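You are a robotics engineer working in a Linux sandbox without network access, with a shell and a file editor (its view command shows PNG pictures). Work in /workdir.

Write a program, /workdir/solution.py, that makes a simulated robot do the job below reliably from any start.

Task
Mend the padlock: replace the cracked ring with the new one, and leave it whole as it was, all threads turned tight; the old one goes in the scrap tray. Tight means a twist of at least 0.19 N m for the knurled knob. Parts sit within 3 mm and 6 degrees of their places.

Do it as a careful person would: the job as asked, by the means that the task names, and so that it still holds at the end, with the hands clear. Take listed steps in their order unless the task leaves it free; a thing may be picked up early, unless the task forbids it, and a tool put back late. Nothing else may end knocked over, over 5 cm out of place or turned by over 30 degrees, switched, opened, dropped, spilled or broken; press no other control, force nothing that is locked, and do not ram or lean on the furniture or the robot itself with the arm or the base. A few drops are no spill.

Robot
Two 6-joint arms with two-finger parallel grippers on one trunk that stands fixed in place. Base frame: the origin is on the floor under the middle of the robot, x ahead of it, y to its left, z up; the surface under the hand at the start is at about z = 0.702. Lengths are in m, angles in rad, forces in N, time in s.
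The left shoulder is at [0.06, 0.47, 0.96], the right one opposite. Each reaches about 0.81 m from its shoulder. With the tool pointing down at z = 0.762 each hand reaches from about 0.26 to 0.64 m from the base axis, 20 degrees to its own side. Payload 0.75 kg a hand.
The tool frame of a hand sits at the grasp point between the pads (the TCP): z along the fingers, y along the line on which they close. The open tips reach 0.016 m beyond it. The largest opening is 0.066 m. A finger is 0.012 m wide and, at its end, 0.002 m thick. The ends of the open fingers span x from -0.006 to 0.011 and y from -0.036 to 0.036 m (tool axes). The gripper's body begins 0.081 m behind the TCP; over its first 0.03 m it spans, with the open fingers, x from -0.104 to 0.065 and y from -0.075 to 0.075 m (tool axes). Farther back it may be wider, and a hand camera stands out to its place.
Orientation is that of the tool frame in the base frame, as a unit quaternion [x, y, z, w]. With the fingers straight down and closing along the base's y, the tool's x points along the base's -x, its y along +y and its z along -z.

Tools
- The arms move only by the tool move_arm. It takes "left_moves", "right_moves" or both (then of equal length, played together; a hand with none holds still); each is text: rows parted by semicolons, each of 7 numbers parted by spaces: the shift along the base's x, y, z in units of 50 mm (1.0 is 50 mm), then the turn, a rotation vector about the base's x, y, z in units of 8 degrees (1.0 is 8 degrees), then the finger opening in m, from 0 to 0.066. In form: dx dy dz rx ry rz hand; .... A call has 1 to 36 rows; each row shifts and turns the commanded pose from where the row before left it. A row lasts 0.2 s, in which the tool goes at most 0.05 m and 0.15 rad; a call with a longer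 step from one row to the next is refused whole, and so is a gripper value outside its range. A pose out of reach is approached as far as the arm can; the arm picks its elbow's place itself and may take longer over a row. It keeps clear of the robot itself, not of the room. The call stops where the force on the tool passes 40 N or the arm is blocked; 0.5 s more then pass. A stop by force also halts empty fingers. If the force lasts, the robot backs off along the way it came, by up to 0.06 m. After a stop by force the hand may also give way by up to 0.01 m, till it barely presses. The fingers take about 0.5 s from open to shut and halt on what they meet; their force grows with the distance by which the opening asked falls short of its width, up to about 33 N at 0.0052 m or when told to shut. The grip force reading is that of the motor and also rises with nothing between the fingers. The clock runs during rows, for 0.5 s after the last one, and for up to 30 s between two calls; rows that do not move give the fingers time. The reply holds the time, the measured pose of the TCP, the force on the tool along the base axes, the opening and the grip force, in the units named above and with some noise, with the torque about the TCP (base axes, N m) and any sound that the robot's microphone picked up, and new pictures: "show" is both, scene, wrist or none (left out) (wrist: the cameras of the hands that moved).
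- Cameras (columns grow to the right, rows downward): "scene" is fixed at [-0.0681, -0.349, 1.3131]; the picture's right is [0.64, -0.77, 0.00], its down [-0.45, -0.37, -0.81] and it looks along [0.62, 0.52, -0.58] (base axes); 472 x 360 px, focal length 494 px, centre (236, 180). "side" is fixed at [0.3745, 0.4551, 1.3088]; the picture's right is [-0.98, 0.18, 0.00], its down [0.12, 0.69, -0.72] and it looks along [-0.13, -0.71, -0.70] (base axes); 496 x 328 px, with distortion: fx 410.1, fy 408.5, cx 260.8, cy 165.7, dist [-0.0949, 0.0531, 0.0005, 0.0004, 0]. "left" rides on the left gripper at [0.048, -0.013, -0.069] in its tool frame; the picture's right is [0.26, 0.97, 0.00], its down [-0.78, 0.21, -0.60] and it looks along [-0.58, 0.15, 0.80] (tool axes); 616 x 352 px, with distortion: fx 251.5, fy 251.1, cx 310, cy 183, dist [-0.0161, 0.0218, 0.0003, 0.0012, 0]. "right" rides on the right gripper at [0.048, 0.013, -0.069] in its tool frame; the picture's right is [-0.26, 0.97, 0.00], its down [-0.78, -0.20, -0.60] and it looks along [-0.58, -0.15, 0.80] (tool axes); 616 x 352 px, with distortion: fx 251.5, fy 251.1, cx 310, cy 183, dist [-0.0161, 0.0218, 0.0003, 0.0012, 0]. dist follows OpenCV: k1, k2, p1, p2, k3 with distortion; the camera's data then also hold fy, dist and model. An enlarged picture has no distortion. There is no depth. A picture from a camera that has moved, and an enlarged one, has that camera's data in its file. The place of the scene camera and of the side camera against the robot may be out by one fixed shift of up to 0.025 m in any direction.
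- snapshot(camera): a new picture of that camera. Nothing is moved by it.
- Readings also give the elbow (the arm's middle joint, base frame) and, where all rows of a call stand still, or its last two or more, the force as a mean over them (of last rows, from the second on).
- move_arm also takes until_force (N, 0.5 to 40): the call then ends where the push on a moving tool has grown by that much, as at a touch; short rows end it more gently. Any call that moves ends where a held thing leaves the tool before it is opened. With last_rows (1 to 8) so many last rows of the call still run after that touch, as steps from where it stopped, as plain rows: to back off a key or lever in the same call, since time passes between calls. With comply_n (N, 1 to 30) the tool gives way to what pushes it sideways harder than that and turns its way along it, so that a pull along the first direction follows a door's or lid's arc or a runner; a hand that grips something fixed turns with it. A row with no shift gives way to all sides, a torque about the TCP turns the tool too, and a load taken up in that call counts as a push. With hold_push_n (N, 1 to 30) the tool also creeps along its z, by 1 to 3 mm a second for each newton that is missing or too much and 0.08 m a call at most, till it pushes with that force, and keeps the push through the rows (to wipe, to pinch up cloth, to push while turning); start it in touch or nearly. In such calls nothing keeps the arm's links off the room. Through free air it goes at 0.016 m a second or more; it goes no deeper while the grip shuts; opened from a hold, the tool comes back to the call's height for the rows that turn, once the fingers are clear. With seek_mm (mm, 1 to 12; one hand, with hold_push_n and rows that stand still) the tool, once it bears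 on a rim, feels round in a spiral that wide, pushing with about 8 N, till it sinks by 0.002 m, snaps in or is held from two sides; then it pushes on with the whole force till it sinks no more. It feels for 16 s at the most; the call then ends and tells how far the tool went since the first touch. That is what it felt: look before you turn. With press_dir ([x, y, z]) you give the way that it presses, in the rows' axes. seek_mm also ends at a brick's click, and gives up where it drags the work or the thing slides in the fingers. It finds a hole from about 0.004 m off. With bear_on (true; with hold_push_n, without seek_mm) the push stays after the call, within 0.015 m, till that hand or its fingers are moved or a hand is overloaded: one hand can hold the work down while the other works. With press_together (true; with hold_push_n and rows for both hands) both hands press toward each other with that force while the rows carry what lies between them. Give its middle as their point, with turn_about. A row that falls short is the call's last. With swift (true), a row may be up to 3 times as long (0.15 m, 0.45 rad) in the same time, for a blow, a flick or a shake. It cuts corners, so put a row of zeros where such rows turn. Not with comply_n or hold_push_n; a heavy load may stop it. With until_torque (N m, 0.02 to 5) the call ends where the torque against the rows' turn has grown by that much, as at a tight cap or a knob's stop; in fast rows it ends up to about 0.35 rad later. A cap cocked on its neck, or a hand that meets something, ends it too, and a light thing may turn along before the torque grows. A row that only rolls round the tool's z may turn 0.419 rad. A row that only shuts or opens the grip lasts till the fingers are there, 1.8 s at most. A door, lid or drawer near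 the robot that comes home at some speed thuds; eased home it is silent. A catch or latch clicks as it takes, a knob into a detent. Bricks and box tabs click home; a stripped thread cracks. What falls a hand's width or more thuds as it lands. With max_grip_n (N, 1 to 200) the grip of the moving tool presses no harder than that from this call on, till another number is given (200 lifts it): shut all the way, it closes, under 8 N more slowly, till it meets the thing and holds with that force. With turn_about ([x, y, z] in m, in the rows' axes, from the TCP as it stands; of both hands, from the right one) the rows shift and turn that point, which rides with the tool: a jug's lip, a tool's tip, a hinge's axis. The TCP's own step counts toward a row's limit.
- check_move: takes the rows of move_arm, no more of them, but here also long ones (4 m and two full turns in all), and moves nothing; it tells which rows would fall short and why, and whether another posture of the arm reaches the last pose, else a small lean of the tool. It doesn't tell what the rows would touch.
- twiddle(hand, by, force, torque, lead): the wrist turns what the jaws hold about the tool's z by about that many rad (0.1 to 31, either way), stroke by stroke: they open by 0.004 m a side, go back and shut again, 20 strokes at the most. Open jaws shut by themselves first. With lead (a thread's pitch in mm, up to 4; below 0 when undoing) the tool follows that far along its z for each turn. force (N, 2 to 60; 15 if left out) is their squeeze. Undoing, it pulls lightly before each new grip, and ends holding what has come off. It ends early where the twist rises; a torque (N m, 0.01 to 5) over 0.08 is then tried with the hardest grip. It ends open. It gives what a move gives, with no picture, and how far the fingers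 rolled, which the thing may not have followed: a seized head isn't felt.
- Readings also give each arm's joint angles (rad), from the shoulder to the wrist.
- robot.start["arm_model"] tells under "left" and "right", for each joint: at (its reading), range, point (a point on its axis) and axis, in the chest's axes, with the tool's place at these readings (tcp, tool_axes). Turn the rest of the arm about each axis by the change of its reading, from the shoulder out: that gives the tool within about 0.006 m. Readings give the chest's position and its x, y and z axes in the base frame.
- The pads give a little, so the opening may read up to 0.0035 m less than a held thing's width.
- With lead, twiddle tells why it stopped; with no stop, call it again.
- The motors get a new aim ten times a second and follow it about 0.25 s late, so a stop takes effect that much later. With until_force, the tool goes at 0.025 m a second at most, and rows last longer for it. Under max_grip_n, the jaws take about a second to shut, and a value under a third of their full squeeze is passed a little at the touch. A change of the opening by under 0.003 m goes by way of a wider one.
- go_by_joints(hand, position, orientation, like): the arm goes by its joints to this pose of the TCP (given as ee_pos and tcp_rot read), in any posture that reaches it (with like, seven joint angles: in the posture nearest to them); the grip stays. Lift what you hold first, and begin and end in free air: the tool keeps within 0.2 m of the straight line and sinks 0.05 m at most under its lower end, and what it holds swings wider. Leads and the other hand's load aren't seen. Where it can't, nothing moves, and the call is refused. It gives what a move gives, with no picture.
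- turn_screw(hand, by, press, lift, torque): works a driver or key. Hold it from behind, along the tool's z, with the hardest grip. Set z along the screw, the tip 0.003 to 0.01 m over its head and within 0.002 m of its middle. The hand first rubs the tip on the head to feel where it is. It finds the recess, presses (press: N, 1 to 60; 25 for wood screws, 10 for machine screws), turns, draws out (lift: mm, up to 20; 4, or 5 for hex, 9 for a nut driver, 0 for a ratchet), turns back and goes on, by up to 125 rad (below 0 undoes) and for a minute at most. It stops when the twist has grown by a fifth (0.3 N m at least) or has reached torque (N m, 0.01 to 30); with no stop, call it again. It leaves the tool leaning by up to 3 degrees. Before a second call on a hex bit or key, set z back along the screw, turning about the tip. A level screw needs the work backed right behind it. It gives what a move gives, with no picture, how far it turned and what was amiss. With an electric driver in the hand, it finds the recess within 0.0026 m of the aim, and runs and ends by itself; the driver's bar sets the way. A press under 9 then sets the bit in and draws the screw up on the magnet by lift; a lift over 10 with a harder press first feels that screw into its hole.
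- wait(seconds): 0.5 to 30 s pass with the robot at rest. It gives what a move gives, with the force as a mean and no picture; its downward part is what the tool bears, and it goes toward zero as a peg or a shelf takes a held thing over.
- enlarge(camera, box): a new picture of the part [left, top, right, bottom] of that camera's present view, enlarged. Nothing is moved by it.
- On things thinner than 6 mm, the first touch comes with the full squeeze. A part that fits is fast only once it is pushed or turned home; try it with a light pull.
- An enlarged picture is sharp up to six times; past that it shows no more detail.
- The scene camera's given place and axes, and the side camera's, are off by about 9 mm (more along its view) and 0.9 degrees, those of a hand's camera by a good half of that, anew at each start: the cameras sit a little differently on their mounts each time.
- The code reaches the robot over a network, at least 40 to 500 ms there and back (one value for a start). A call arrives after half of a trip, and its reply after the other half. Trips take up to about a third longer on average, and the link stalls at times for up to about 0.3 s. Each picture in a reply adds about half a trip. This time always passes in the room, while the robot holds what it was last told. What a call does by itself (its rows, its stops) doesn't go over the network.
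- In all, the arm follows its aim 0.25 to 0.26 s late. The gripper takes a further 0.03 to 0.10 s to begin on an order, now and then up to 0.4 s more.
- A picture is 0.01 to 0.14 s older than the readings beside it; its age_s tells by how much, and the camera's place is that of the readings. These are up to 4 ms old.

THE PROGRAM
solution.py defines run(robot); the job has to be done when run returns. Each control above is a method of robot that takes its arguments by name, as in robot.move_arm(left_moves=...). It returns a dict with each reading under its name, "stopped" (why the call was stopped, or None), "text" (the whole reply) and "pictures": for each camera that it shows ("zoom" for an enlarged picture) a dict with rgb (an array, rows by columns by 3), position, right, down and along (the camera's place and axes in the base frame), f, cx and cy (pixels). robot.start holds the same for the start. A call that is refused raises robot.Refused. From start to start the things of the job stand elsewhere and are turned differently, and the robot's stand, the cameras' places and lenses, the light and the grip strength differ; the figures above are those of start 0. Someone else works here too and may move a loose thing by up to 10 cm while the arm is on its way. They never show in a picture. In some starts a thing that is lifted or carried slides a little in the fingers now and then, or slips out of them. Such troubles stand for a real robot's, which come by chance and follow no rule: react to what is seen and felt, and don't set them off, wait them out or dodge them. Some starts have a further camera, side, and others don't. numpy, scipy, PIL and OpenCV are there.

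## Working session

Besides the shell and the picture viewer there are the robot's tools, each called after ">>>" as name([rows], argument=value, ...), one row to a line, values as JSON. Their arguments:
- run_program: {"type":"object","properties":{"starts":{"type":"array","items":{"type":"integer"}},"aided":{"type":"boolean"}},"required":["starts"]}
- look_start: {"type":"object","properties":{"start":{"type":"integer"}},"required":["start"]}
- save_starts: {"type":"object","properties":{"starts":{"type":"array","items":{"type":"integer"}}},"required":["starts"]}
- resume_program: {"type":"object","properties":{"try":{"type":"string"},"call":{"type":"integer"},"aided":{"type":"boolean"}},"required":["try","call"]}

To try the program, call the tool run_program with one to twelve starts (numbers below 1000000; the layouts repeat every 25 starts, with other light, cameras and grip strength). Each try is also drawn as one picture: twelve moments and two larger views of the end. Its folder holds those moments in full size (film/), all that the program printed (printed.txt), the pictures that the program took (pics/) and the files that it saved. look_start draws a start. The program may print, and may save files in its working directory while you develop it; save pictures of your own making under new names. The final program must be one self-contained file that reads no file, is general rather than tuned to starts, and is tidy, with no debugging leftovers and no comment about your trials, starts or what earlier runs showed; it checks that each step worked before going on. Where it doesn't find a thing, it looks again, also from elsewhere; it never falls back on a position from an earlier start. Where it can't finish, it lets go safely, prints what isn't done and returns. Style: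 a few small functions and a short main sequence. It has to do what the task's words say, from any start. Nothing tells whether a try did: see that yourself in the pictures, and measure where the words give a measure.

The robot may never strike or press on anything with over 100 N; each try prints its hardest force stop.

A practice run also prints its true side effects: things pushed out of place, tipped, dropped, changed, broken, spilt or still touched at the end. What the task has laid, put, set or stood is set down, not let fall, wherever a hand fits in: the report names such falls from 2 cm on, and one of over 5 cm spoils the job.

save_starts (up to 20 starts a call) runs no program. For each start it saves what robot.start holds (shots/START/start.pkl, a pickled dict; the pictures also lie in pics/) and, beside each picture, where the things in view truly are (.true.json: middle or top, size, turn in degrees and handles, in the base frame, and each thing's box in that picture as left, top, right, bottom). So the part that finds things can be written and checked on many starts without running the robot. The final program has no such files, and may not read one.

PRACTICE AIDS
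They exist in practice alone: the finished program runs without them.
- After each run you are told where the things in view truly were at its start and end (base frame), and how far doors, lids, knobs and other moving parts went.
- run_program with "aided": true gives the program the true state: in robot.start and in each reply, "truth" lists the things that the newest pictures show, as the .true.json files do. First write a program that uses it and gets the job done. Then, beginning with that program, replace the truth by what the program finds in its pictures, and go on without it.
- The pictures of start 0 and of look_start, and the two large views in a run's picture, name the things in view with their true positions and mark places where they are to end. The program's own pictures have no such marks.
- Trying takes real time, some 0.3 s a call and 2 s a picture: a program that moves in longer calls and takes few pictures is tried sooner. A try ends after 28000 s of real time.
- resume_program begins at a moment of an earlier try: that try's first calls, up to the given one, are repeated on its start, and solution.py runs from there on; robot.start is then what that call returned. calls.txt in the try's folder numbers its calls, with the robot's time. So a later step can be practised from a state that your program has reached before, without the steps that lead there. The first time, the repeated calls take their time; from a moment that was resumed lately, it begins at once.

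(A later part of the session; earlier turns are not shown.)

```bash
cd /workdir && cat dev/p3_arm.py
```

```text
# ---------------------------------------------------------------- the arm

DOWN = pose(turn=[0, np.pi, 0])
JOINTS = [0, 1, 3, 4, 5, 6]
FRICTION = np.array([4, 13, 6, 2, 2, 7]) * 0.001        # how far each joint trails its aim, rad
DROOP = np.array([0, -21, -10, 0, 0, 0]) * 0.001        # about how far it sags under the arm's weight
GIVE = np.array([0, -4, -1.8, 0, 0, 0]) * 0.001         # and under each newton in the hand
JITTER = np.array([0, .6, -1.3, 0, 1, 0])               # how the joints stray together from one move to the next
REACH = 0.6032                                          # shoulder to wrist
FIRST_DOUBT = spread(*[.008] * 3, *[.05] * 3, .02, .02, .01, .003, .003, .1, *[.006] * 3, *[.01] * 3)
HAND = 0.2                                              # wrist to TCP


def hand(tips, yaw=0.0, tilt=0.0):
    """Pose of a tool that points down with its fingertips at a place and its camera looking along yaw."""
    return pose(tips, [0, 0, yaw]) @ pose(turn=[0, -tilt, 0]) @ DOWN @ pose([-3 * MM, 0, -16 * MM])


def fingers(opening, shapes=FINGERS + KNUCKLES):
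    return [(shape, pose([0, opening / 2 * (-1) ** k, 0])) for k, shape in enumerate(shapes)]


class Arm:
    """One arm. From its own pictures it learns 18 errors: of its joints, of the board's pose, of its camera's mount."""

    def __init__(self, robot, name):
        self.robot, self.name = robot, name
        model, chest = robot.start['arm_model'][name], np.array(robot.start['chest position'])
        self.zero, self.limits = np.array(model['at'])[JOINTS], np.array(model['range'])[JOINTS].T
        self.pivots = np.array(model['point'])[JOINTS] + chest
        self.axes = np.array([np.array(model['axis'][j]) / norm(model['axis'][j]) for j in JOINTS])
        self.home = pose(model['tcp'] + chest, Rotation.from_matrix(np.transpose(model['tool_axes'])).as_rotvec())
        self.leftward = np.r_[0, 0, 0, 0, 0, -np.sign(self.axes[5] @ self.home[:3, 2])]
        self.lens = Picture(robot.start['pictures'][name])
        self.take(robot.start)
        self.rough_mount = inv(self.forward(self.read)[0]) @ self.lens.pose
        self.aim, self.grip, self.burden, self.droop = None, OPEN, 0, DROOP
        self.assume(np.eye(4))

    def assume(self, board):
        """Start learning afresh from a rough pose of the board in the base frame."""
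        self.rough_board, self.errors, self.doubt, self.looked = board, np.zeros(18), FIRST_DOUBT, self.read
        self.views, self.viewed = [], []

    @property
    def q(self):
        return self.read + self.errors[:6]

    @property
    def sag(self):
        return self.droop + self.burden * GIVE

    @property
    def board(self):
        """The board's pose in the base frame."""
        return self.rough_board @ pose(self.errors[6:9], self.errors[9:12])

    @property
    def mount(self):
        return self.rough_mount @ pose(self.errors[12:15], self.errors[15:])

    @property
    def tool(self):
        return self.tool_at(self.q)

    @property
    def shoulder(self):
        return carry(inv(self.board), self.pivots[1])

    def tool_at(self, q):
        return inv(self.board) @ self.forward(q)[0]

    def forward(self, q):
        """Tool pose in the base frame at joint angles q, and the Jacobian there."""
        T, axes, pivots = np.eye(4), [], []
        for axis, pivot, angle in zip(self.axes, self.pivots, q - self.zero):
            axes.append(T[:3, :3] @ axis)
            pivots.append(carry(T, pivot))
            turn = pose(turn=axis * angle)
            turn[:3, 3] = pivot - turn[:3, :3] @ pivot
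            T = T @ turn
        T = T @ self.home
        return T, np.hstack([np.cross(axes, T[:3, 3] - pivots), axes]).T

    def stretch(self, tools):
        """Line from the shoulder to the wrist at each tool pose, and how far it goes beyond the arm's reach."""
        wrist = tools[..., :3, 3] - HAND * tools[..., :3, 2] - self.shoulder
        least_bend = np.maximum(0.175 - wrist[..., 2] / REACH, 0.065)
        return wrist, norm(wrist, axis=-1) - REACH * np.cos(least_bend)

    def inverse(self, T):
        """Joint angles that put the tool at T, leaning it a little at the end of the reach; or None."""
        for _ in range(3):
            wrist, over = self.stretch(T)
            T = moved(T, np.r_[0, 0, 0, np.cross(T[:3, 2], wrist) / REACH * np.clip(over, 0, 5 * MM) / HAND])
        q = np.array([self.zero[0], .5, 1.3, 0, 1.3, 0])
        for _ in range(30):
            now, jacobian = self.forward(q)
            miss = gap(now, self.board @ T)
            if abs(miss).max() < 2e-5:
                return q if (q == np.clip(q, *self.limits * .99)).all() else None
            step = np.linalg.solve(jacobian.T @ jacobian + 1e-6 * np.eye(6), jacobian.T @ miss)
            q = q + step * min(1, 0.5 / abs(step[:5]).max())
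            q[2], q[5] = max(q[2], 0.25), (q[5] + np.pi) % (2 * np.pi) - np.pi
        return None

    def reach(self, T):
        q = self.inverse(T)
        if q is None:
            raise Trouble('a pose is out of reach')
        return q

    def effort(self, tools):
        """How awkward each of the tool poses is; infinite where it is out of reach."""
        (wrist, over), tilt = self.stretch(tools), np.pi - lean(tools)
        roll = np.arctan2((tools[..., :3, 1] * wrist).sum(axis=-1), -(tools[..., :3, 0] * wrist).sum(axis=-1))
        return np.where((over < 0) & (tilt < 50 * DEG) & (abs(roll) < 2.75),
                        tilt + 0.01 * roll ** 2 + 0.6 * ramp(over, -0.033, 0) + 0.3 * ramp(over, -0.006, 0), np.inf)

    def take(self, reply):
        """Take in the readings of a reply; the tool's place refines the joint angles, which come rounded."""
        self.stopped = reply['stopped'] or 'would meet' in reply['text'] and 'the arm would meet the robot'
        self.opening = reply[self.name + '_opening']
        q = np.array(reply[self.name + '_joint angles'])[JOINTS]
        T, jacobian = self.forward(q)
        self.pull, self.twist = -reply[self.name + '_force'][2], -T[:3, 2] @ reply[self.name + '_wrist_torque']
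        miss = reply[self.name + '_ee_pos'] - T[:3, 3]
        self.read = q + jacobian[:3].T @ np.linalg.solve(jacobian[:3] @ jacobian[:3].T + 0.005 * np.eye(3), miss)

    def jump(self, q):
        """Go to joint angles through free air by an absolute command, after which the joints' aim is known."""
        self.aim = q - self.errors[:6] + self.sag
        T = self.forward(self.aim)[0]
        self.take(self.robot.go_by_joints(hand=self.name, position=T[:3, 3].tolist(),
                                          orientation=Rotation.from_matrix(T[:3, :3]).as_quat().tolist(),
                                          like=np.insert(self.aim, 2, 0).tolist()))

    def row(self, a, b):
        """The step from one joint aim to another in the units of move_arm."""
        return gap(self.forward(a)[0], self.forward(b)[0]) / ([.05] * 3 + [8 * DEG] * 3)

    def stages(self, a, b):
        """Joint aims that lead from a to b in steps short enough for a row."""
        row, rolls = self.row(a, b), abs(b - a)[:5].max() < 1e-9
        return np.linspace(a, b, int(max(norm(row[:3]) / 0.7, norm(row[3:]) / (2.99 if rolls else 1))) + 2)[1:]

    def send(self, aims, **options):
        """Command a series of joint aims."""
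        aims = [q for a, b in zip([self.aim, *aims], aims) for q in self.stages(a, b)]
        for first in range(0, len(aims), 36):
            chunk = [self.aim] + aims[first:first + 36]
            text = '; '.join(' '.join('%.5f' % v for v in (*self.row(a, b), self.grip)) for a, b in zip(chunk, chunk[1:]))
            self.take(self.robot.move_arm(**{self.name + '_moves': text}, **options))
            self.aim = self.read + self.sag if self.stopped else chunk[-1]
            if self.stopped and 'torque grew' in self.stopped:
                return
            if self.stopped:
                raise Trouble(self.stopped)

    def follow(self, path, free=True):
        """Go along a series of joint angles, leading each joint by its sag and friction. Free moves teach the sag."""
        steps = np.diff([self.q, *path], axis=0)
        leads = np.sign(steps) * FRICTION * (abs(steps) * len(path) > 0.002)
        self.send(path + leads - self.errors[:6] + self.sag)
        if free and norm(gap(self.tool, self.tool_at(path[-1])) * [1, 1, 1, .1, .1, .1]) > 0.025:
            raise Trouble('the %s arm is held up' % self.name)
        if free:
            lag = self.aim - self.read - self.sag
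            lag -= np.clip(lag - (lag - leads[-1])[4] * JITTER, -FRICTION, FRICTION)
            self.droop = np.clip(self.droop + lag / 4, DROOP - 0.012, DROOP + 0.012)
        NOTE('follow', miss=gap(self.tool, self.tool_at(path[-1])), err=path[-1] - self.q, sag=self.sag)  #dev

    def glide(self, T, speed=0.05, free=True):
        """Take the tool straight to T."""
        start = self.tool
        way = gap(start, T)
        count = int(max(norm(way[:3]) / (0.2 * speed), norm(way[3:]) / 0.1)) + 2
        self.follow([self.reach(moved(start, way * (k + 1) / count)) for k in range(count)], free)

    def small_step(self, miss):
        """Joint step that takes out a small miss with shoulder and wrist alone, leaning the tool: the others stray more."""
        step, jacobian = np.zeros(6), self.forward(self.q)[1][np.ix_([0, 1, 2, 5], [1, 3, 4, 5])]
        step[[1, 3, 4, 5]] = np.linalg.solve(jacobian, np.r_[self.board[:3, :3] @ miss[:3], miss[5]])
        return step.clip(-.08, .08)

    def nudge(self, miss, free=True):
        self.follow(self.q + np.outer([0.5, 1], self.small_step(miss)), free)

    def stir(self, radius):
        """Keep pressing and feel round in a spiral, out and back."""
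        steps = [self.small_step(radius * np.sin(a / 4) * np.r_[np.cos(a), np.sin(a), 0, 0, 0, 0])
                 for a in np.linspace(0, 4 * np.pi, 17)[1:]]
        self.send(self.aim + steps)

    def settle(self, T, within=1.2 * MM, level=2.5 * MM):
        """Take the tool straight to T and go on correcting till it is that near, sideways and in height."""
        for tries in range(14):
            miss, ease = gap(self.tool, T), 1 + 0.1 * max(tries - 4, 0)
            NOTE('settle', miss=miss)  #dev
            miss[2] *= abs(miss[2]) > level * ease
            if norm(miss[3:5]) > 2 * DEG * ease or norm(miss * [1, 1, .5, 0, 0, .06]) > 6 * MM:
                self.glide(T)
            elif miss[2] or norm(miss * [1, 1, 0, 0, 0, .02]) > within * ease:
                self.nudge(miss)
            else:
                return
        if norm(gap(self.tool, T)[:3]) > 4 * MM:
            raise Trouble('something is in the way of the hand')

    def lower(self, T):
        """Feel down to T in short steps, stopping at what is in the way; gives the height that is left."""
        for height in np.arange(-1.5 * MM, self.tool[2, 3] - T[2, 3] - MM, 4 * MM)[::-1]:
            self.nudge(gap(self.tool, raised(T, height)), free=False)
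            NOTE('lower', miss=gap(self.tool, raised(T, height)), pull=self.pull)  #dev
            if self.tool[2, 3] - T[2, 3] > height + 2.5 * MM and self.pull < -2.5:
                break
        NOTE('lowered', miss=gap(self.tool, T))  #dev
        return self.tool[2, 3] - T[2, 3]

    def roll(self, turn, pace=0.41, pressing=False, **options):
        """Roll the wrist to the left, by pace in each row, with the other joints at ease unless pressing."""
        aim = self.aim if pressing else self.read + self.sag
        self.send(np.linspace(aim, aim + turn * self.leftward, int(abs(turn) / pace) + 2), **options)

        self.grip, self.burden = opening, 0
        self.send([self.aim])

    def picture(self, at=None, zoom=1.0):
        """A picture from the hand, enlarged round the point at."""
        size = self.lens.size
        self.lens.pose = self.tool @ self.mount
        middle = size / 2 if at is None else self.lens.project(at)
        corner = np.clip(middle - size / zoom / 2, 0, size - size / zoom)
        box = [int(v) for v in np.r_[corner, corner + size / zoom]]
        pic = Picture(self.robot.enlarge(camera=self.name, box=box)['pictures']['zoom'])
        pic.read, pic.opening = self.read, self.opening
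        return self.posed(pic)

    def posed(self, pic, bodies=()):
        """The picture with its camera's pose and the fingers in its view as they are now believed to have been."""
        tool = self.tool_at(pic.read + self.errors[:6])
        margin = MM + 1.5 * np.sqrt(self.doubt[12, 12])
        pic.pose, pic.bodies = tool @ self.mount, [(s, tool @ at, margin) for s, at in fingers(pic.opening)] + list(bodies)
        return pic

    def learn(self, pic, pieces, eye, reach, scatter=0.0):
        """Correct the errors by a thing's edges, tried from scattered guesses; eye() is the camera's pose against it."""
        errors, effect = self.errors, []
        pic.pose = eye()
        for self.errors in errors + 1e-5 * np.eye(18):
            effect.append(gap(np.eye(4), pic.pose @ inv(eye())) / 1e-5)
        self.errors, effect = errors, np.transpose(effect)
        doubt = effect @ self.doubt @ effect.T + spread(*[0.1 * MM] * 3, *[0.001] * 3)
        shifts = {0, -scatter, scatter}
        fits = [fit(pic, pieces, np.eye(4), doubt, reach, np.r_[x, y, 0, 0, 0, 0]) for x in shifts for y in shifts]
        step, left, share = max(fits, key=lambda found: found[2])
        NOTE('learn', step=step, share=share)  #dev
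        if share > 0.7:
            gain = self.doubt @ effect.T @ inv(doubt)
            self.errors, self.doubt = errors + gain @ step, self.doubt - gain @ (doubt - left) @ gain.T
        return share > 0.7

    def sight_board(self, pic, bodies, reach=8, scatter=0.0):
        travel = min(abs(pic.read - self.looked).max(), 1)
        self.doubt = self.doubt + spread(.002, .003, .003, .004, .004, .004, *[0] * 12) * (0.1 + travel)
        self.looked = pic.read
        return self.learn(self.posed(pic, bodies), [(BOARD if reach > 10 else BOARD_TOP, np.eye(4))],
                          lambda: self.tool_at(pic.read + self.errors[:6]) @ self.mount, reach, scatter)

    def sight_fingers(self, pic, reach=4, scatter=0.0):
        pic.bodies = []
        return self.learn(pic, fingers(pic.opening, FINGERS), lambda: self.mount, reach, scatter)
```

```bash
cd /workdir && cat dev/p4_bench.py
```

```text
# ---------------------------------------------------------------- the bench: what lies where

HOVER = 0.038
ABOUT = np.arange(-180, 180, 15) * DEG
FLAT = spread(.005, .005, .0004, .005, .005, .1)
ROLLING = [spun(yaw) @ pitched(tilt * DEG) for tilt, step in ((0, 24), (22, 3), (60, 2), (90, 1), (120, 2), (158, 3), (180, 24))
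           for yaw in ABOUT[::step]]
LYING = [spun(yaw) for yaw in ABOUT]
LEANING = [T @ pose(turn=turn) for T in LYING[::2] for turn in ([0, .5, 0], [0, -.5, 0], [0, 1.1, 0], [0, -1.1, 0], [.7, 0, 0], [-.7, 0, 0])]
AGAIN = spread(.002, .002, .002, .04, .04, .04)
ASKEW = spread(.005, .005, .005, .2, .2, .2)
GRIPPED = spread(.003, .001, .003, .02, .1, .03)


class Thing:
    """A loose thing. Its seat is its pose on the padlock; held is its pose in the tool frame while it is gripped."""

    def __init__(self, name, shape, seat=(0, 0, 0), pinch=(0, 0, 0), turns=np.arange(0, 360, 6) * DEG):
        self.name, self.shape, self.held, self.lost, self.read = name, shape, None, False, False
        self.seat = self.pose = pose(np.array(seat) * MM)
        self.leeway, self.least_credit = 1.5 * MM + shape.size[2] / 13, 0.3 if shape is KNOB else 0.42
        self.attitudes = {TRAY: LYING, PLATE: LYING + LEANING}.get(shape, ROLLING)
        self.grasp = DOWN @ pose(np.array(pinch) * -MM)
        self.grasps = np.array([spun(turn) @ pitched(pitch) @ self.grasp @ pose([0, 0, -4 * MM * abs(np.sin(2 * pitch))])
                                for turn in turns for pitch in np.arange(-180, 180, 5) * DEG])


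@functools.lru_cache(8)
def hand_points(opening):
    """Points all over the fingers, the gripper's body, the box on its back, the wrist and the camera, in the tool frame."""
    points = [carry(at, np.linspace(shape.points[:, None], shape.points, 7).reshape(-1, 3)) for shape, at in fingers(opening)]
    blocks = (np.mgrid[-52:66:13, -75:76:15, -111:-80:30], np.mgrid[-106:-60:14, -30:31:15, -141:-80:60],
              np.mgrid[-40:41:80, -40:41:80, -240:-139:50], np.mgrid[36:73:12, -36:37:12, -55:-54])
    return np.unique(np.vstack(points + [grid.reshape(3, -1).T * MM for grid in blocks]).round(4), axis=0)


class Bench:
    """What is known of the things on the table, kept up to date by looking from the working arm."""

    def __init__(self, robot):
        self.robot, self.arms, self.frame = robot, [Arm(robot, name) for name in ('left', 'right')], np.eye(4)
        self.arm, self.seeks, self.blocked = None, 0, []
        self.knob, self.plate, self.old, self.new, self.tray = self.things = [
            Thing('knob', KNOB, (0, 0, 80), (0.8, 0, 9)), Thing('end plate', PLATE, (19, 0, 65), (3.5, 0, 14), (0, np.pi)),
            Thing('cracked ring', RING, (0, 0, 54), (3.5, 0, 13.5)), Thing('new ring', RING, (0, 0, 54), (3.5, 0, 13)),
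            Thing('scrap tray', TRAY)]

    @property
    def load(self):
        return [thing for thing in self.things if thing.held is not None]

    @property
    def free_arms(self):
        return [self.arm] if self.load else self.arms

    def hand_and_load(self, opening):
        """Points all over the hand and what it holds, in the tool frame."""
        loads = [carry(t.held, t.shape.points * [k, k, 1.5]) for t in self.load for k in (.2, .6, 1)]
        return np.vstack([hand_points(opening)] + loads)

    def bodies(self, *without):
        """Shape, pose and margin of everything on the table but the given things."""
        for thing in self.load:
            thing.pose = self.arm.tool @ thing.held
        loose = [(shape, t.pose, MM * (4 if shape in TRAY_WALLS else 1)) for t in self.things if not t.lost and t not in without
                 for shape in (TRAY_WALLS + [TRAY_FLOOR] if t is self.tray else [t.shape])]
        return loose + [(shape, self.frame, 0.5 * MM) for shape in FRAME if FRAME not in without]

    def clearance(self, tool, points, *without):
        """Room between points on the tool and all but the given things; more is asked for far from the fingertips."""
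        placed = carry(tool, points)
        low = placed[:, 2] < max(0.115, placed[:, 2].min() + MM)
        room = distance(placed[low], self.bodies(*without) + GROUND) - 7 * MM * ramp(points[low, 2], .01, -.04)
        return min(room.min(), distance(placed, [(SHELF, np.eye(4)), (TRUNK, inv(self.arms[0].board))]).min())

    def fits(self, arm, tool, thing, gape, room):
        """Whether the hand has that room at a pose, opened by gape more than the thing, and the arm can take it there."""
        return self.clearance(tool, hand_points(thing.shape.size[1] + gape), thing) > room and arm.inverse(tool) is not None

    def sunk(self, thing, T):
        """The pose T, let down from a little higher onto what is under it."""
        T, bodies, sole = raised(T, 0.02), self.bodies(thing) + GROUND, thing.shape.points @ T[:3, :3].T * [0.8, 0.8, 1]
        for _ in range(20):
            T = raised(T, -max(distance(T[:3, 3] + sole, bodies).min(), 0))
        return T

    def rest(self, thing, T):
        """The pose T, laid flat or on its side, whichever is nearer, on what is under it."""
        axis, tilt = np.cross([0, 0, 1], T[:3, 2]), lean(T)
        return self.sunk(thing, moved(T, np.r_[0, 0, 0, axis / (norm(axis) + 1e-9) * (round(tilt / QUARTER) * QUARTER - tilt)]))

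    def solid(self, thing, T):
        """From 1 where a thing at pose T just touches other things to 0 where it floats or reaches into them."""
        room = distance(carry(T, np.vstack([thing.shape.points, thing.shape.core])), self.bodies(thing) + GROUND).min()
        return ramp(room, -6 * MM, -3.5 * MM) * ramp(room, 9 * MM, 5 * MM)

    def travel(self, T):
        """Go to T by the joints, rising as far as the things on the way need."""
        arm, goal = self.arm, self.arm.reach(T)
        points = self.hand_and_load(max(arm.opening, arm.grip))
        way, up, lifts = np.linspace(arm.q, goal, 25), np.array([0, -.012, 0, 0, .012, 0]), np.zeros(25)
        for k, q in enumerate(way):
            while lifts[k] < 40 and self.clearance(arm.tool_at(q + lifts[k] * up), points, *self.load) < 8 * MM:
                lifts[k] += 1
        lifts = np.max([np.r_[lifts[1:], 0], lifts, np.r_[0, lifts[:-1]]], axis=0)
        lifts = np.minimum(np.maximum.accumulate(lifts), np.maximum.accumulate(lifts[::-1])[::-1])
        way = np.vstack([arm.q, way + lifts[:, None] * up, goal])
        steps = np.array([gap(arm.tool_at(a), arm.tool_at(b)) for a, b in zip(way, way[1:])])
        rows = np.r_[0, np.cumsum(np.maximum(norm(steps[:, :3], axis=1) / .022, norm(steps[:, 3:], axis=1) / .11) + 1e-6)]
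        at = np.r_[np.arange(rows[-1] - .75, 0, -1)[::-1], max(rows[-1] - .25, 0), rows[-1]]
        arm.follow(np.transpose([np.interp(at, rows, joint) for joint in way.T]))

    def viewpoint(self, arm, point, away, azimuth):
        """Cost and tool pose of the arm's best view down onto a point from one side, the fingers at least that far away."""
        tools = np.array([pose(point, [0, 0, yaw]) @ pitched(tilt) @ DOWN @ pose([side * far - .02, 0, -far]) for yaw in ABOUT
                          for tilt in np.arange(-40, 41, 8) * DEG for far in (away, away + .04, away + .08) for side in (0, .4)])
        rays = (tools @ arm.mount)[:, :3, 3] - point
        off = norm(rays / norm(rays, axis=1)[:, None] - (spun(azimuth) @ pitched(28 * DEG))[:3, 2], axis=1)
        cost = np.where(rays[:, 2] > 0.6 * norm(rays, axis=1), 0.5 * arm.effort(tools) + 2 * off + 4 * norm(rays, axis=1), np.inf)
        for k in np.argsort(cost)[:np.isfinite(cost).sum()]:
            sight = distance(np.linspace(point, point + rays[k], 30)[8:], self.bodies(*self.things)).min()
            if sight > 0.015 < self.clearance(tools[k], self.hand_and_load(OPEN), *self.load) and arm.inverse(tools[k]) is not None:
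                return cost[k] + (arm is not self.arm), tools[k]
        return np.inf, None

    def face(self, point, away, azimuth):
        """Turn a hand's camera on a point from one side; gives whether that could be done."""
        options = [(*self.viewpoint(arm, point, away, azimuth), arm) for arm in self.free_arms]
        _, tool, arm = min(options, key=lambda option: option[0])
        if tool is not None:
            self.employ(arm)
            arm.grip = 0 if self.load else OPEN
            self.travel(tool)
        return tool is not None

    def look(self):
        """A whole picture from the hand, with the arm's errors and the pose of the padlock's frame corrected by it."""
        pic = self.arm.picture()
        if self.arm.sight_board(pic, self.bodies()):
            self.arm.posed(pic, self.bodies(FRAME))
            step, _, share = fit(pic, [(s, np.eye(4)) for s in FRAME], self.frame, spread(.001, .001, *[1e-5] * 3, .02), 4)
            if share > 0.6:
                self.frame = self.frame @ pose(step[:3], step[3:])
            NOTE('frame', T=self.frame, share=share)  #dev
        return pic

    def close_up(self, thing, at, fill):
        """A picture in which a thing at a place fills about that much of the height, as far as enlarging helps."""
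        pic = self.look()
        zoom = min(fill * norm(pic.pose[:3, 3] - at) * pic.size[1] / pic.f / (0.085 if thing is self.knob else thing.shape.size[0]), 2.5)
        return self.arm.posed(self.arm.picture(at, zoom) if zoom > 1.25 else pic, self.bodies(thing))

    def note(self, thing, T, pic):
        """Take a thing to be at pose T, where the picture has shown it."""
        lettered = read_letters(pic, T, not thing.lost) if thing is self.new else None
        thing.pose, thing.read, thing.lost = T if lettered is None else lettered, lettered is not None, False

    def inspect(self, thing, doubt=FLAT):
        """Correct the pose of a thing; the farther it seems from where it should be, the clearer it has to show."""
        self.bodies()
        pic = self.close_up(thing, thing.pose[:3, 3], 0.6)
        doubt, axes = (doubt, np.eye(4)) if thing.held is None else (GRIPPED, self.arm.tool)
        fits = [refine(pic, thing.shape, T, doubt, 10, axes) for T in (thing.pose, slide(pic, thing.shape, thing.pose, 7 * MM))]
        scores = [credit(pic, thing.shape, T, 0)[0] - 0.2 * ramp(norm(gap(thing.pose, T)[:3]), 4 * MM, 0.01) for T in fits]
        NOTE('inspect', thing=thing.name, step=gap(thing.pose, fits[np.argmax(scores)]), share=max(scores), T=fits[np.argmax(scores)])  #dev
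        if max(scores) < thing.least_credit:
            thing.lost = True
            raise Trouble('the %s is not where it should be' % thing.name)
        self.note(thing, fits[np.argmax(scores)], pic)
        if thing.held is not None:
            thing.held = inv(self.arm.tool) @ thing.pose
            NOTE('held', step=gap(inv(thing.grasp), thing.held))  #dev

    def identify(self, thing, pics, at):
        """Credit and pose of the thing near a place, in whatever attitude, as all the pictures together show it best."""
        shape, fits = thing.shape, []
        starts = [self.sunk(thing, pose(at) @ turn) for turn in thing.attitudes] + [self.frame @ thing.seat]
        for pic in pics:
            others = [other for other in pics if other is not pic]
            seeds = [refine(pic, shape, slide(pic, shape, T, 0.028), ASKEW) for T in starts]
            for T in sorted(seeds, key=lambda seed: -credit(pic, shape, seed)[0])[:5]:
                ray = gap(T, pic.pose)[:3] * np.linspace(-0.12, 0.12, 41)[:, None]
                depths = sum(credit(other, shape, T, blur=MM, shifts=ray) for other in others) - norm(ray, axis=1)
                T, score = pose(ray[depths.argmax()]) @ T, 0
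                for view in *others, pic:
                    T = refine(view, shape, T, AGAIN, 5)
                    score += credit(view, shape, T)[0] / len(pics)
                fits.append((score * self.solid(thing, T), T))
        score, T = max(fits, key=lambda found: found[0])
        flat = self.rest(thing, T)
        return score, flat if norm(gap(T, flat) / ([3 * MM] * 3 + [6 * DEG] * 3)) < 1 else T

    def seek(self, thing, at):
        """Look at a place from three sides; gives whether the thing is there."""
        pics = []
        for azimuth in np.arange(3) * 120 * DEG + self.seeks:
            if self.face(at, 0.03 + thing.shape.size[0], azimuth):
                pics.append(self.close_up(thing, at, 0.35))
        self.seeks += 1
        if len(pics) < 2:
            return False
        SEEK(self, thing, pics, at)  #dev
        score, T = self.identify(thing, pics, at)
        NOTE('inspect', thing=thing.name, share=score, T=T)  #dev
        if score > thing.least_credit + 0.1:
            self.note(thing, T, pics[-1])
        return not thing.lost

    def likely(self, thing, pics):
        """The few likeliest poses of a thing on the table."""
        turns = ABOUT / 2 if thing in (self.plate, self.tray) else [0]
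        return itertools.islice(match(pics, thing.shape, [0, 0, 4 * MM], (.25, .35), turns), 4)

    def guesses(self, thing):
        """Where to look for a lost thing: under its last place, then where views from high up suggest, then on the padlock."""
        if thing.pose is not None:
            yield thing.pose
        for arm in self.free_arms:
            self.employ(arm)
            pics, arm.grip = [], 0 if self.load else OPEN
            for tool, earlier in zip(self.lookout(arm), arm.views):
                self.travel(tool)
                pics.append(arm.posed(self.look(), self.bodies()))
                pics[-1].earlier = arm.posed(earlier, arm.viewed)
            SEEK(self, thing, pics, None)  #dev
            yield from self.likely(thing, pics)
            yield raised(self.plate.seat, 0.01)

    def find(self, thing):
        """Search for a thing if it is lost."""
        if thing.lost and thing.held is None:
            if not any(self.seek(thing, self.sunk(thing, guess)[:3, 3]) for guess in self.guesses(thing)):
                raise Trouble('the %s is not to be found' % thing.name)

    def lookout(self, arm):
        """Tool poses high over the board from which an arm's camera sees all round it."""
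        side = np.sign(arm.shoulder[1])
        back = arm.shoulder * [1, 1, 0] * max(1 - 0.6 / norm(arm.shoulder[:2]), 0)
        return [hand(back + [x, y * side, z], yaw * DEG * side)
                for x, y, z, yaw in ((-.1, .01, .2, -15), (-.03, .02, .15, 70), (-.03, .06, .15, -100))]

    def retire(self):
        """Take both hands well clear of the table."""
        if self.arm:
            self.travel(self.lookout(self.arm)[0])
        for arm in self.arms:
            arm.jump(arm.reach(inv(arm.board) @ hand([.33, .42 * np.sign(arm.pivots[0][1]), 1.03])))
        self.arm = None

    def employ(self, arm):
        """Bring this arm over the board, with the other out of the way."""
        if arm is not self.arm:
            self.retire()
            arm.jump(arm.reach(self.lookout(arm)[0]))
            self.arm = arm
        if not arm.views:
            self.calibrate(arm)

    def calibrate(self, arm):
        """Learn an arm's errors from views of its fingers and of the board; the views are kept to show later changes."""
        views, doubt = [], None
        for tool in self.lookout(arm):
            self.travel(tool)
            views.append(arm.picture())
            if doubt is None:
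                arm.sight_fingers(views[0], 16, 6 * MM)
                doubt = arm.doubt
                arm.sight_board(views[0], [], 25, 25 * MM)
        for reach in (16, 8):
            self.sketch(views)
            arm.doubt = doubt
            seen = [arm.sight_board(pic, self.bodies(), reach) for pic in views]
        NOTE('calibrated', seen=seen)  #dev
        if not any(seen):
            raise Trouble('the %s hand does not see the board' % arm.name)
        arm.views, arm.viewed = views, self.bodies()

    def sketch(self, pics):
        """Note the likeliest places of tray and new ring, unless an arm has looked the board over already."""
        for thing in () if any(arm.views for arm in self.arms) else (self.tray, self.new):
            thing.pose = next(self.likely(thing, [self.arm.posed(pic, self.bodies(thing)) for pic in pics]), None)
            thing.lost = thing.pose is None

    def survey(self):
        """Find the board from all cameras, then the tray and the new ring from the nearer hand."""
        if self.arm:
            self.retire()
        pics = [Picture(self.robot.snapshot(camera=name)['pictures'][name])
                for name in ('scene', 'side') if name in self.robot.start['pictures']]
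        for arm in self.arms:
            arm.assume(np.eye(4))
            pics.append(arm.picture())
        board = next(match(pics, BOARD, [.45, 0, .712], (.35, .35), np.arange(-90, 90, 6) * DEG), None)
        if board is None:
            self.retire()
            raise Trouble('the board is not to be seen')
        for arm in self.arms:
            arm.assume(board)
        self.arms.sort(key=lambda arm: norm(arm.shoulder))
        self.employ(self.arms[0])
        for thing in self.tray, self.new:
            thing.lost = True
            self.find(thing)
        return True
```

```bash
cd /workdir && cat dev/p5_job.py; cat dev/ed.py; cat mk.sh
```

```text
# ---------------------------------------------------------------- handling

GAPE = 14 * MM          # how much wider than a thing the fingers come down round it
RELEASE = 6 * MM        # and how much wider they open to let it go
ROOM = 1.5 * MM         # what the fingers keep from other things
PLATE_WEIGHT = 1.7      # N


def easiest(bench, arm, thing, tools, cost, gape, room=ROOM):
    """The first pose of the cheapest row of tool poses at all of which the arm's hand fits, or None."""
    cost = cost + arm.effort(tools).sum(axis=1) + 0.02 * norm(tools[:, 0] - arm.tool, axis=(1, 2))
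    for row in tools[np.argsort(cost)[:min(np.isfinite(cost).sum(), 800)]]:
        if all(bench.fits(arm, tool, thing, gape, room) for tool in row):
            return row[0]
    return None


def choose_grasp(bench, thing, goal):
    """Employ an arm that can take a thing and give its tool pose; if there is one, a grasp that also suits the goal."""
    ways = ([thing.pose, goal], [thing.pose])[goal is None:]
    for room, places, arm, gape in itertools.product((ROOM, 0, -ROOM), ways, bench.arms, (GAPE, RELEASE)):
        tool = easiest(bench, arm, thing, np.array(places) @ thing.grasps[:, None], -1.5 * lean(thing.grasps), gape, room)
        if tool is not None:
            bench.employ(arm)
            arm.grip = thing.shape.size[1] + gape
            return tool
    thing.lost = True
    raise Trouble('the %s cannot be reached' % thing.name)


def approach(bench, thing, choose):
    """Hover over the tool pose that choose gives, if any, and look at the thing, till that pose stays as it is."""
    for looks in range(4):
        tool = choose()
        if tool is None or looks and norm(gap(bench.arm.tool, raised(tool, HOVER)) * [1, 1, .2, .03, .03, .03]) < 0.012:
            return tool
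        bench.travel(raised(tool, HOVER))
        bench.inspect(thing)
    raise Trouble('the %s is not seen clearly' % thing.name)


def close_on(arm, thing, tool):
    """Come down round a thing and shut the fingers; they have to stay at its height and as far apart as it is wide."""
    arm.settle(raised(tool, thing.shape.size[2] + 3 * MM), 2 * MM, 5 * MM)
    arm.settle(tool, level=thing.leeway - MM)
    arm.set_grip(0)
    NOTE('closed', miss=gap(arm.tool, tool), opening=arm.opening)  #dev
    if not holds(arm, thing) or abs(gap(arm.tool, tool)[2]) > thing.leeway:
        raise Trouble('the fingers did not meet the %s squarely' % thing.name)


def holds(arm, thing):
    return abs(arm.opening - thing.shape.size[1]) < 4.5 * MM


def take_hold(bench, thing):
    thing.held = inv(bench.arm.tool) @ thing.pose
    thing.held[1, 3], bench.arm.burden = 0, PLATE_WEIGHT * (thing is bench.plate)


def on_padlock(bench, thing):
    frame = bench.bodies(*bench.things)
    return distance(carry(thing.pose, thing.shape.points), frame).min() < 0.01


def comes_off(bench, thing):
    """Pull lightly on a thing gripped on the padlock till it rises; if the padlock's weight hangs on it, let it back."""
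    arm, start = bench.arm, bench.arm.tool
    if not on_padlock(bench, thing):
        return True
    for height in range(5 if thing is bench.knob else 13, 18, 4):
        arm.glide(raised(start, height * MM), free=False)
        NOTE('pull', step=gap(start, arm.tool), pull=arm.pull)  #dev
        if arm.pull > 4.8 + arm.burden / 2:
            break
        if gap(start, arm.tool)[2] > 4 * MM:
            return True
    arm.settle(start)
    return False


def lift(bench, thing):
    bench.arm.glide(raised(bench.arm.tool, HOVER - 8 * MM * on_padlock(bench, thing)), 0.03)
    NOTE('lifted', pull=bench.arm.pull)  #dev
    bench.inspect(thing)


def pick(bench, thing, goal=None):
    """Take a thing and lift it clear, unless it is in the hand already."""
    if thing.held is None:
        tool = approach(bench, thing, lambda: choose_grasp(bench, thing, goal))
        NOTE('pick', T=thing.pose, tool=tool)  #dev
        close_on(bench.arm, thing, tool)
        take_hold(bench, thing)
        if not comes_off(bench, thing):
            thing.held = None
            raise Trouble('the %s sticks' % thing.name)
        lift(bench, thing)


def let_go(bench, thing):
    """Open the fingers, draw back, and see where the thing has come to lie."""
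    arm = bench.arm
    thing.pose, thing.held = bench.rest(thing, arm.tool @ thing.held), None
    arm.set_grip(arm.opening + (GAPE if bench.fits(arm, raised(arm.tool, 4 * MM), thing, GAPE, 0) else RELEASE))
    arm.glide(raised(arm.tool, HOVER))
    if not thing.lost:
        bench.inspect(thing)


def stances(thing):
    """Poses in which the hand can stand the held thing on the origin so that it is plain how it comes to lie."""
    poses = np.array([spun(yaw) @ pitched(tilt) @ DOWN @ thing.held for yaw in ABOUT for tilt in np.arange(-45, 50, 5) * DEG])
    poses[:, :3, 3] = np.outer((poses[:, 2, :3] @ thing.shape.points.T).min(axis=1), [0, 0, -1])
    return poses[(abs(poses[:, 2, 2]) > 0.88) | (abs(poses[:, 2, 2]) < 0.06)]


def choose_place(bench, thing, places, cost, gape):
    """Tool pose that brings the held thing, as upright as may be, to the best of the given poses; or None."""
    tools = places @ inv(thing.held)
    return easiest(bench, bench.arm, thing, tools.reshape(-1, 1, 4, 4), (cost + 5 * lean(places)).ravel(), gape)


def set_down(bench, thing, tool):
    NOTE('set down', T=tool @ thing.held, tool=tool)  #dev
    bench.arm.settle(raised(tool, 22 * MM), 2 * MM, 4 * MM)
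    bench.arm.glide(raised(tool, 8 * MM))
    if bench.arm.lower(raised(tool, -MM)) > 7 * MM:
        bench.blocked.append((thing.shape, tool @ thing.held))
        raise Trouble('something is under the %s' % thing.name)
    let_go(bench, thing)


def lay_by(bench, thing, bound_for=(0, 0, 0)):
    """Set the held thing down on a free part of the board, within reach of the arm nearest to where it is bound.

    A place where it could not be turned upright is not used again."""
    cell, grid = 5 * MM, square(0.2, 5 * MM)
    taken = bench.bodies(thing) + bench.blocked + GROUND[:1] + [(TRAY, bench.tray.pose)] * (not bench.tray.lost)
    room = np.minimum(distance(grid + [0, 0, cell], taken), (BOARD.size / 2 - abs(grid))[..., :2].min(axis=-1) + cell)
    room -= thing.shape.size[1] / 2
    spots = grid[::2, ::2][room[::2, ::2] > 6 * MM]
    places = np.array([pose(spot) for spot in spots])[:, None] @ stances(thing)
    ends = [places[..., :2, 3] + places[..., :2, 0] * side * np.diff(thing.shape.size[:2]) / 2 for side in (1, -1)]
    room = np.min([room[tuple(np.moveaxis(np.rint(end / cell).astype(int) + len(grid) // 2, -1, 0))] for end in ends], axis=0)
    shoulder = min((arm.shoulder for arm in bench.arms), key=lambda point: norm(point - bound_for))
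    remote = norm(spots, axis=1) + ramp(norm((spots - shoulder)[:, :2], axis=1), 0.55, 0.7)
    facing = places[..., :2, 2] @ shoulder[:2]
    cost = np.where(room > 6 * MM, (0.5 + lean(places)) * ramp(room, 0.025, 0) + remote[:, None] - facing, np.inf)
    for gape in GAPE + RELEASE, RELEASE:
        tool = choose_place(bench, thing, places, cost, gape)
        if tool is not None:
            if lean(tool @ thing.held) > 1:
                bench.blocked.append((thing.shape, tool @ thing.held))
            bench.travel(raised(tool, HOVER))
            return set_down(bench, thing, tool)
    bench.blocked.clear()
    raise Trouble('there is no room to set the %s down' % thing.name)


def slip_on(bench, thing, seat, within=3 * MM):
    """Lower the held thing over the spindle to its seat, feeling round where it bears on something."""
    arm, clear = bench.arm, STUD_TOP + thing.shape.size[2] / 2 - seat[2, 3] + 4.5 * MM
    bench.travel(raised(seat, clear + 12 * MM) @ inv(thing.held))
    bench.inspect(thing)
    if thing is bench.knob:
        thing.held = pose(thing.held[:3, 3]) @ DOWN
    tool = bench.frame @ seat @ inv(thing.held)
    arm.settle(raised(tool, clear), 0.7 * MM)
    for radius in (3, 4, 5, 6):
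        if arm.lower(tool) < within:
            return
        arm.stir(radius * MM)
    bench.look(); scene(bench)  #dev
    thing.lost = True
    raise Trouble('the %s does not go over the spindle' % thing.name)


def recover(bench):
    """After a trouble: see whether the hand still holds its load and can take it along, and draw back."""
    arm = bench.arm
    for thing in bench.load:
        if not (holds(arm, thing) and comes_off(bench, thing)):
            thing.pose, thing.held, thing.lost = arm.tool @ thing.held, None, True
    if not bench.load:
        arm.set_grip(min(arm.opening + RELEASE, OPEN))
    for _ in range(2 * (arm.tool[2, 3] < 0.13)):
        arm.nudge(np.r_[0, 0, 0.022, 0, 0, 0], free=False)
    arm.jump(arm.q)


# ---------------------------------------------------------------- the thread

STROKE = 5.2                        # rad that the wrist rolls at a go
RISE = 1.25 * MM * STROKE / (2 * np.pi)
THREAD = 8 * MM                     # how far the knob runs on the spindle
TIGHT = 0.19 + 0.1                  # N m, with what the wrist's friction adds to the reading
STIFF = 0.11                        # and what a knob that runs freely stays under
UPRIGHT = spread(*[.002] * 3, *[1e-4] * 3)


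def on_spindle(knob):
    return knob.held is None and norm(gap(knob.pose, raised(knob.seat, THREAD / 2))[:3]) < THREAD and lean(knob.pose) < 0.2


def on_knob(bench, at, roll):
    """Tool pose that grips the upright knob at a place, the wrist rolled that far."""
    outward = at - bench.arm.shoulder
    return pose(at, [0, 0, np.arctan2(outward[1], outward[0]) + roll]) @ bench.knob.grasp


def grip_knob(bench, roll):
    """Grip the knob on the spindle with the wrist rolled that far."""
    bench.employ(bench.arms[0])
    arm, knob = bench.arm, bench.knob
    arm.grip, knob.pose = KNOB.size[1] + GAPE, pose(knob.pose[:3, 3])
    above = raised(on_knob(bench, knob.pose[:3, 3], roll), 0.03)
    if norm(gap(arm.tool, above)[:3]) < 0.012 and lean(arm.tool) > 175 * DEG:
        arm.roll((arm.inverse(above) - arm.q) @ arm.leftward)
    else:
        bench.travel(above)
    bench.inspect(knob, UPRIGHT)
    close_on(arm, knob, on_knob(bench, knob.pose[:3, 3], roll))


def leave_knob(arm):
    arm.roll(0)
    arm.set_grip(KNOB.size[1] + GAPE)
    arm.glide(raised(arm.tool, 0.03))


def wandered(arm, start):
    """Whether the fingers have slid sideways, as they do on a knob that doesn't turn with them."""
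    return norm(gap(start, arm.tool)[:2]) > 4 * MM


def unscrew(bench, knob):
    for strokes in range(14):
        grip_knob(bench, -STROKE / 2)
        arm, start = bench.arm, bench.arm.tool
        arm.roll(0.4, pace=0.1)
        NOTE('loosen', twist=arm.twist, step=gap(start, arm.tool))  #dev
        if -arm.twist < STIFF and not wandered(arm, start):
            arm.roll(STROKE - 0.4)
            knob.pose = raised(knob.pose, RISE)
            take_hold(bench, knob)
            if (gap(knob.seat, knob.pose)[2] > THREAD + 0.4 * MM or strokes > 9) and comes_off(bench, knob):
                return lift(bench, knob)
            knob.held = None
        leave_knob(arm)
    raise Trouble('the knob does not come off')


def start_thread(bench, knob):
    pick(bench, knob)
    if knob.lost or lean(knob.held) < 175 * DEG or abs(knob.held[0, 3] - MM) > 2.5 * MM:
        return lay_by(bench, knob)
    knob.held = pose(knob.held[:3, 3]) @ DOWN
    slip_on(bench, knob, on_knob(bench, knob.seat[:3, 3] + [0, 0, THREAD], STROKE / 2) @ inv(knob.grasp), 1.5 * MM)
    bench.arm.roll(-STROKE, pressing=True)
    knob.pose = bench.arm.tool @ knob.held
    NOTE('started', T=knob.pose)  #dev
    if norm(gap(bench.frame @ knob.seat, knob.pose)[:3]) < THREAD + 0.5 * MM or not comes_off(bench, knob):
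        knob.held = None
        leave_knob(bench.arm)


def tighten(arm):
    """Turn the gripped knob on in steps, small ones once it resists; gives whether two readings in a row showed it tight."""
    start, twists, turned = arm.tool, [0, 0], 0
    while turned < STROKE and min(twists[-2:]) < TIGHT and not wandered(arm, start):
        step = 0.02 if max(twists[-5:]) > STIFF else 0.18
        arm.send([arm.aim - step * arm.leftward] * 2)
        twists.append(arm.twist)
        turned += step
    NOTE('twists', twists=np.round(twists[2:], 2).tolist(), step=gap(start, arm.tool))  #dev
    return min(twists[-2:]) >= TIGHT


def wind_on(bench, knob):
    """Turn the knob on, stroke by stroke, till it is tight."""
    for _ in range(14):
        grip_knob(bench, STROKE / 2)
        far = knob.pose[2, 3] - knob.seat[2, 3] > 2.6 * RISE
        bench.arm.roll(-STROKE * far, until_torque=STIFF)
        tight = not far and tighten(bench.arm)
        leave_knob(bench.arm)
        if tight:
            return
    raise Trouble('the knob does not get tight')


# ---------------------------------------------------------------- the steps; each is repeated till it sees its work done

def set_aside(bench, thing):
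    bench.find(thing)
    if thing.held is None and not on_padlock(bench, thing):
        return True
    if thing is bench.knob and on_spindle(thing):
        unscrew(bench, thing)
    pick(bench, thing)
    lay_by(bench, thing)


def scrap(bench, ring):
    def in_tray():
        return choose_place(bench, ring, pose(carry(tray.pose, [0, 0, -6 * MM])) @ stances(ring), 0, RELEASE)

    tray = bench.tray
    bench.find(ring)
    bench.find(tray)
    if ring.held is None and distance(ring.pose[:3, 3], [(TRAY, tray.pose)]) < 0:
        return True
    pick(bench, ring, None if on_padlock(bench, ring) else pose(gap(ring.pose, tray.pose)[:3]) @ ring.pose)
    tool = approach(bench, tray, in_tray)
    if tool is None:
        return lay_by(bench, ring, tray.pose[:3, 3])
    set_down(bench, ring, tool)


def fit_on(bench, thing):
    bench.find(thing)
    miss = gap(thing.pose, bench.frame @ thing.seat)
    NOTE('seated', miss=miss)  #dev
    if thing.held is None and norm(miss[:3]) < 2.5 * MM and norm(miss[3:]) < 4 * DEG:
        return True
    pick(bench, thing, raised(thing.seat, 2 * MM))
    tool = thing.seat @ inv(thing.held)
    if thing.lost or lean(tool) < 122 * DEG or not bench.fits(bench.arm, raised(tool, 4 * MM), thing, RELEASE, -ROOM):
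        return lay_by(bench, thing)
    slip_on(bench, thing, thing.seat)
    let_go(bench, thing)
    if thing is bench.new and not thing.read and bench.face(thing.pose[:3, 3], 0.05, np.pi):
        bench.inspect(thing)


def screw_on(bench, knob):
    bench.find(knob)
    if not on_spindle(knob):
        return start_thread(bench, knob)
    wind_on(bench, knob)
    bench.inspect(knob, UPRIGHT)
    return gap(knob.seat, knob.pose)[2] < 2.5 * MM


def look_over(bench, ring):
    for thing in bench.tray, ring:
        if not (thing.lost or bench.load) and bench.face(thing.pose[:3, 3], 0.1, 0):
            bench.inspect(thing)
    return scrap(bench, ring)


def scene(b,p=(0,0,.07),cam='scene',z=6):  #dev
    pic=Picture(b.robot.start['pictures'][cam]);u=pic.project(carry(b.arm.board,p));W,H=pic.size  #dev
    b.robot.enlarge(camera=cam,box=[int(u[0]-W/2/z),int(u[1]-H/2/z),int(u[0]+W/2/z),int(u[1]+H/2/z)])  #dev


def withdraw(bench):
    for thing in bench.load:
        lay_by(bench, thing)
    bench.retire()
    return True


def persist(bench, step, *things):
    """Repeat a step till it finds its work done; gives whether it did. Troubles and searches wear the patience too."""
    troubled, patience = False, 50 + bench.seeks
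    while patience > bench.seeks:
        NOTE('STEP', step=step.__name__, thing=' '.join(t.name for t in things)); SAVE(bench, step, things)  #dev
        try:
            if troubled and bench.arm:
                recover(bench)
            if step(bench, *things):
                return True
            troubled, patience = False, patience - 2
        except (Trouble, bench.robot.Refused) as trouble:
            print('Trouble: %s' % trouble)
            NOTE('TROUBLE', why=str(trouble))  #dev
            troubled, patience = True, patience - 3
    return False


def run(robot):
    bench = Bench(robot)
    RESTORE(bench)  #dev
    job = [('find the parts', Bench.survey),
           ('take off the knob', set_aside, bench.knob),
           ('take off the end plate', set_aside, bench.plate),
           ('scrap the cracked ring', scrap, bench.old),
           ('fit the new ring', fit_on, bench.new),
           ('put the end plate back', fit_on, bench.plate),
           ('screw the knob tight', screw_on, bench.knob),
           ('see that the cracked ring is still in the tray', look_over, bench.old)]
    while SKIP(job[0][1], job[0][2:]): job.pop(0)  #dev
    while job and persist(bench, *job[0][1:]):
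        job.pop(0)
    persist(bench, withdraw)
    print('Not done: ' + ', '.join(words for words, *_ in job) if job else 'The padlock is mended.')
import glob
def F(n): return glob.glob('/workdir/dev/p%d_*.py'%n)[0]
def sub(n,a,b):
    s=open(F(n)).read();assert s.count(a)==1,(n,a,s.count(a));open(F(n),'w').write(s.replace(a,b))
def between(n,a,b,new):
    s=open(F(n)).read();assert s.count(a)==1,(n,a,s.count(a));i=s.index(a);j=s.index(b,i+1) if b else len(s);open(F(n),'w').write(s[:i]+new+s[j:])
#!/bin/bash
cd /workdir; cat dev/devhead.py dev/p[0-9]_*.py $@ dev/devtail.py > solution.py; python3 -m py_compile solution.py; date
```

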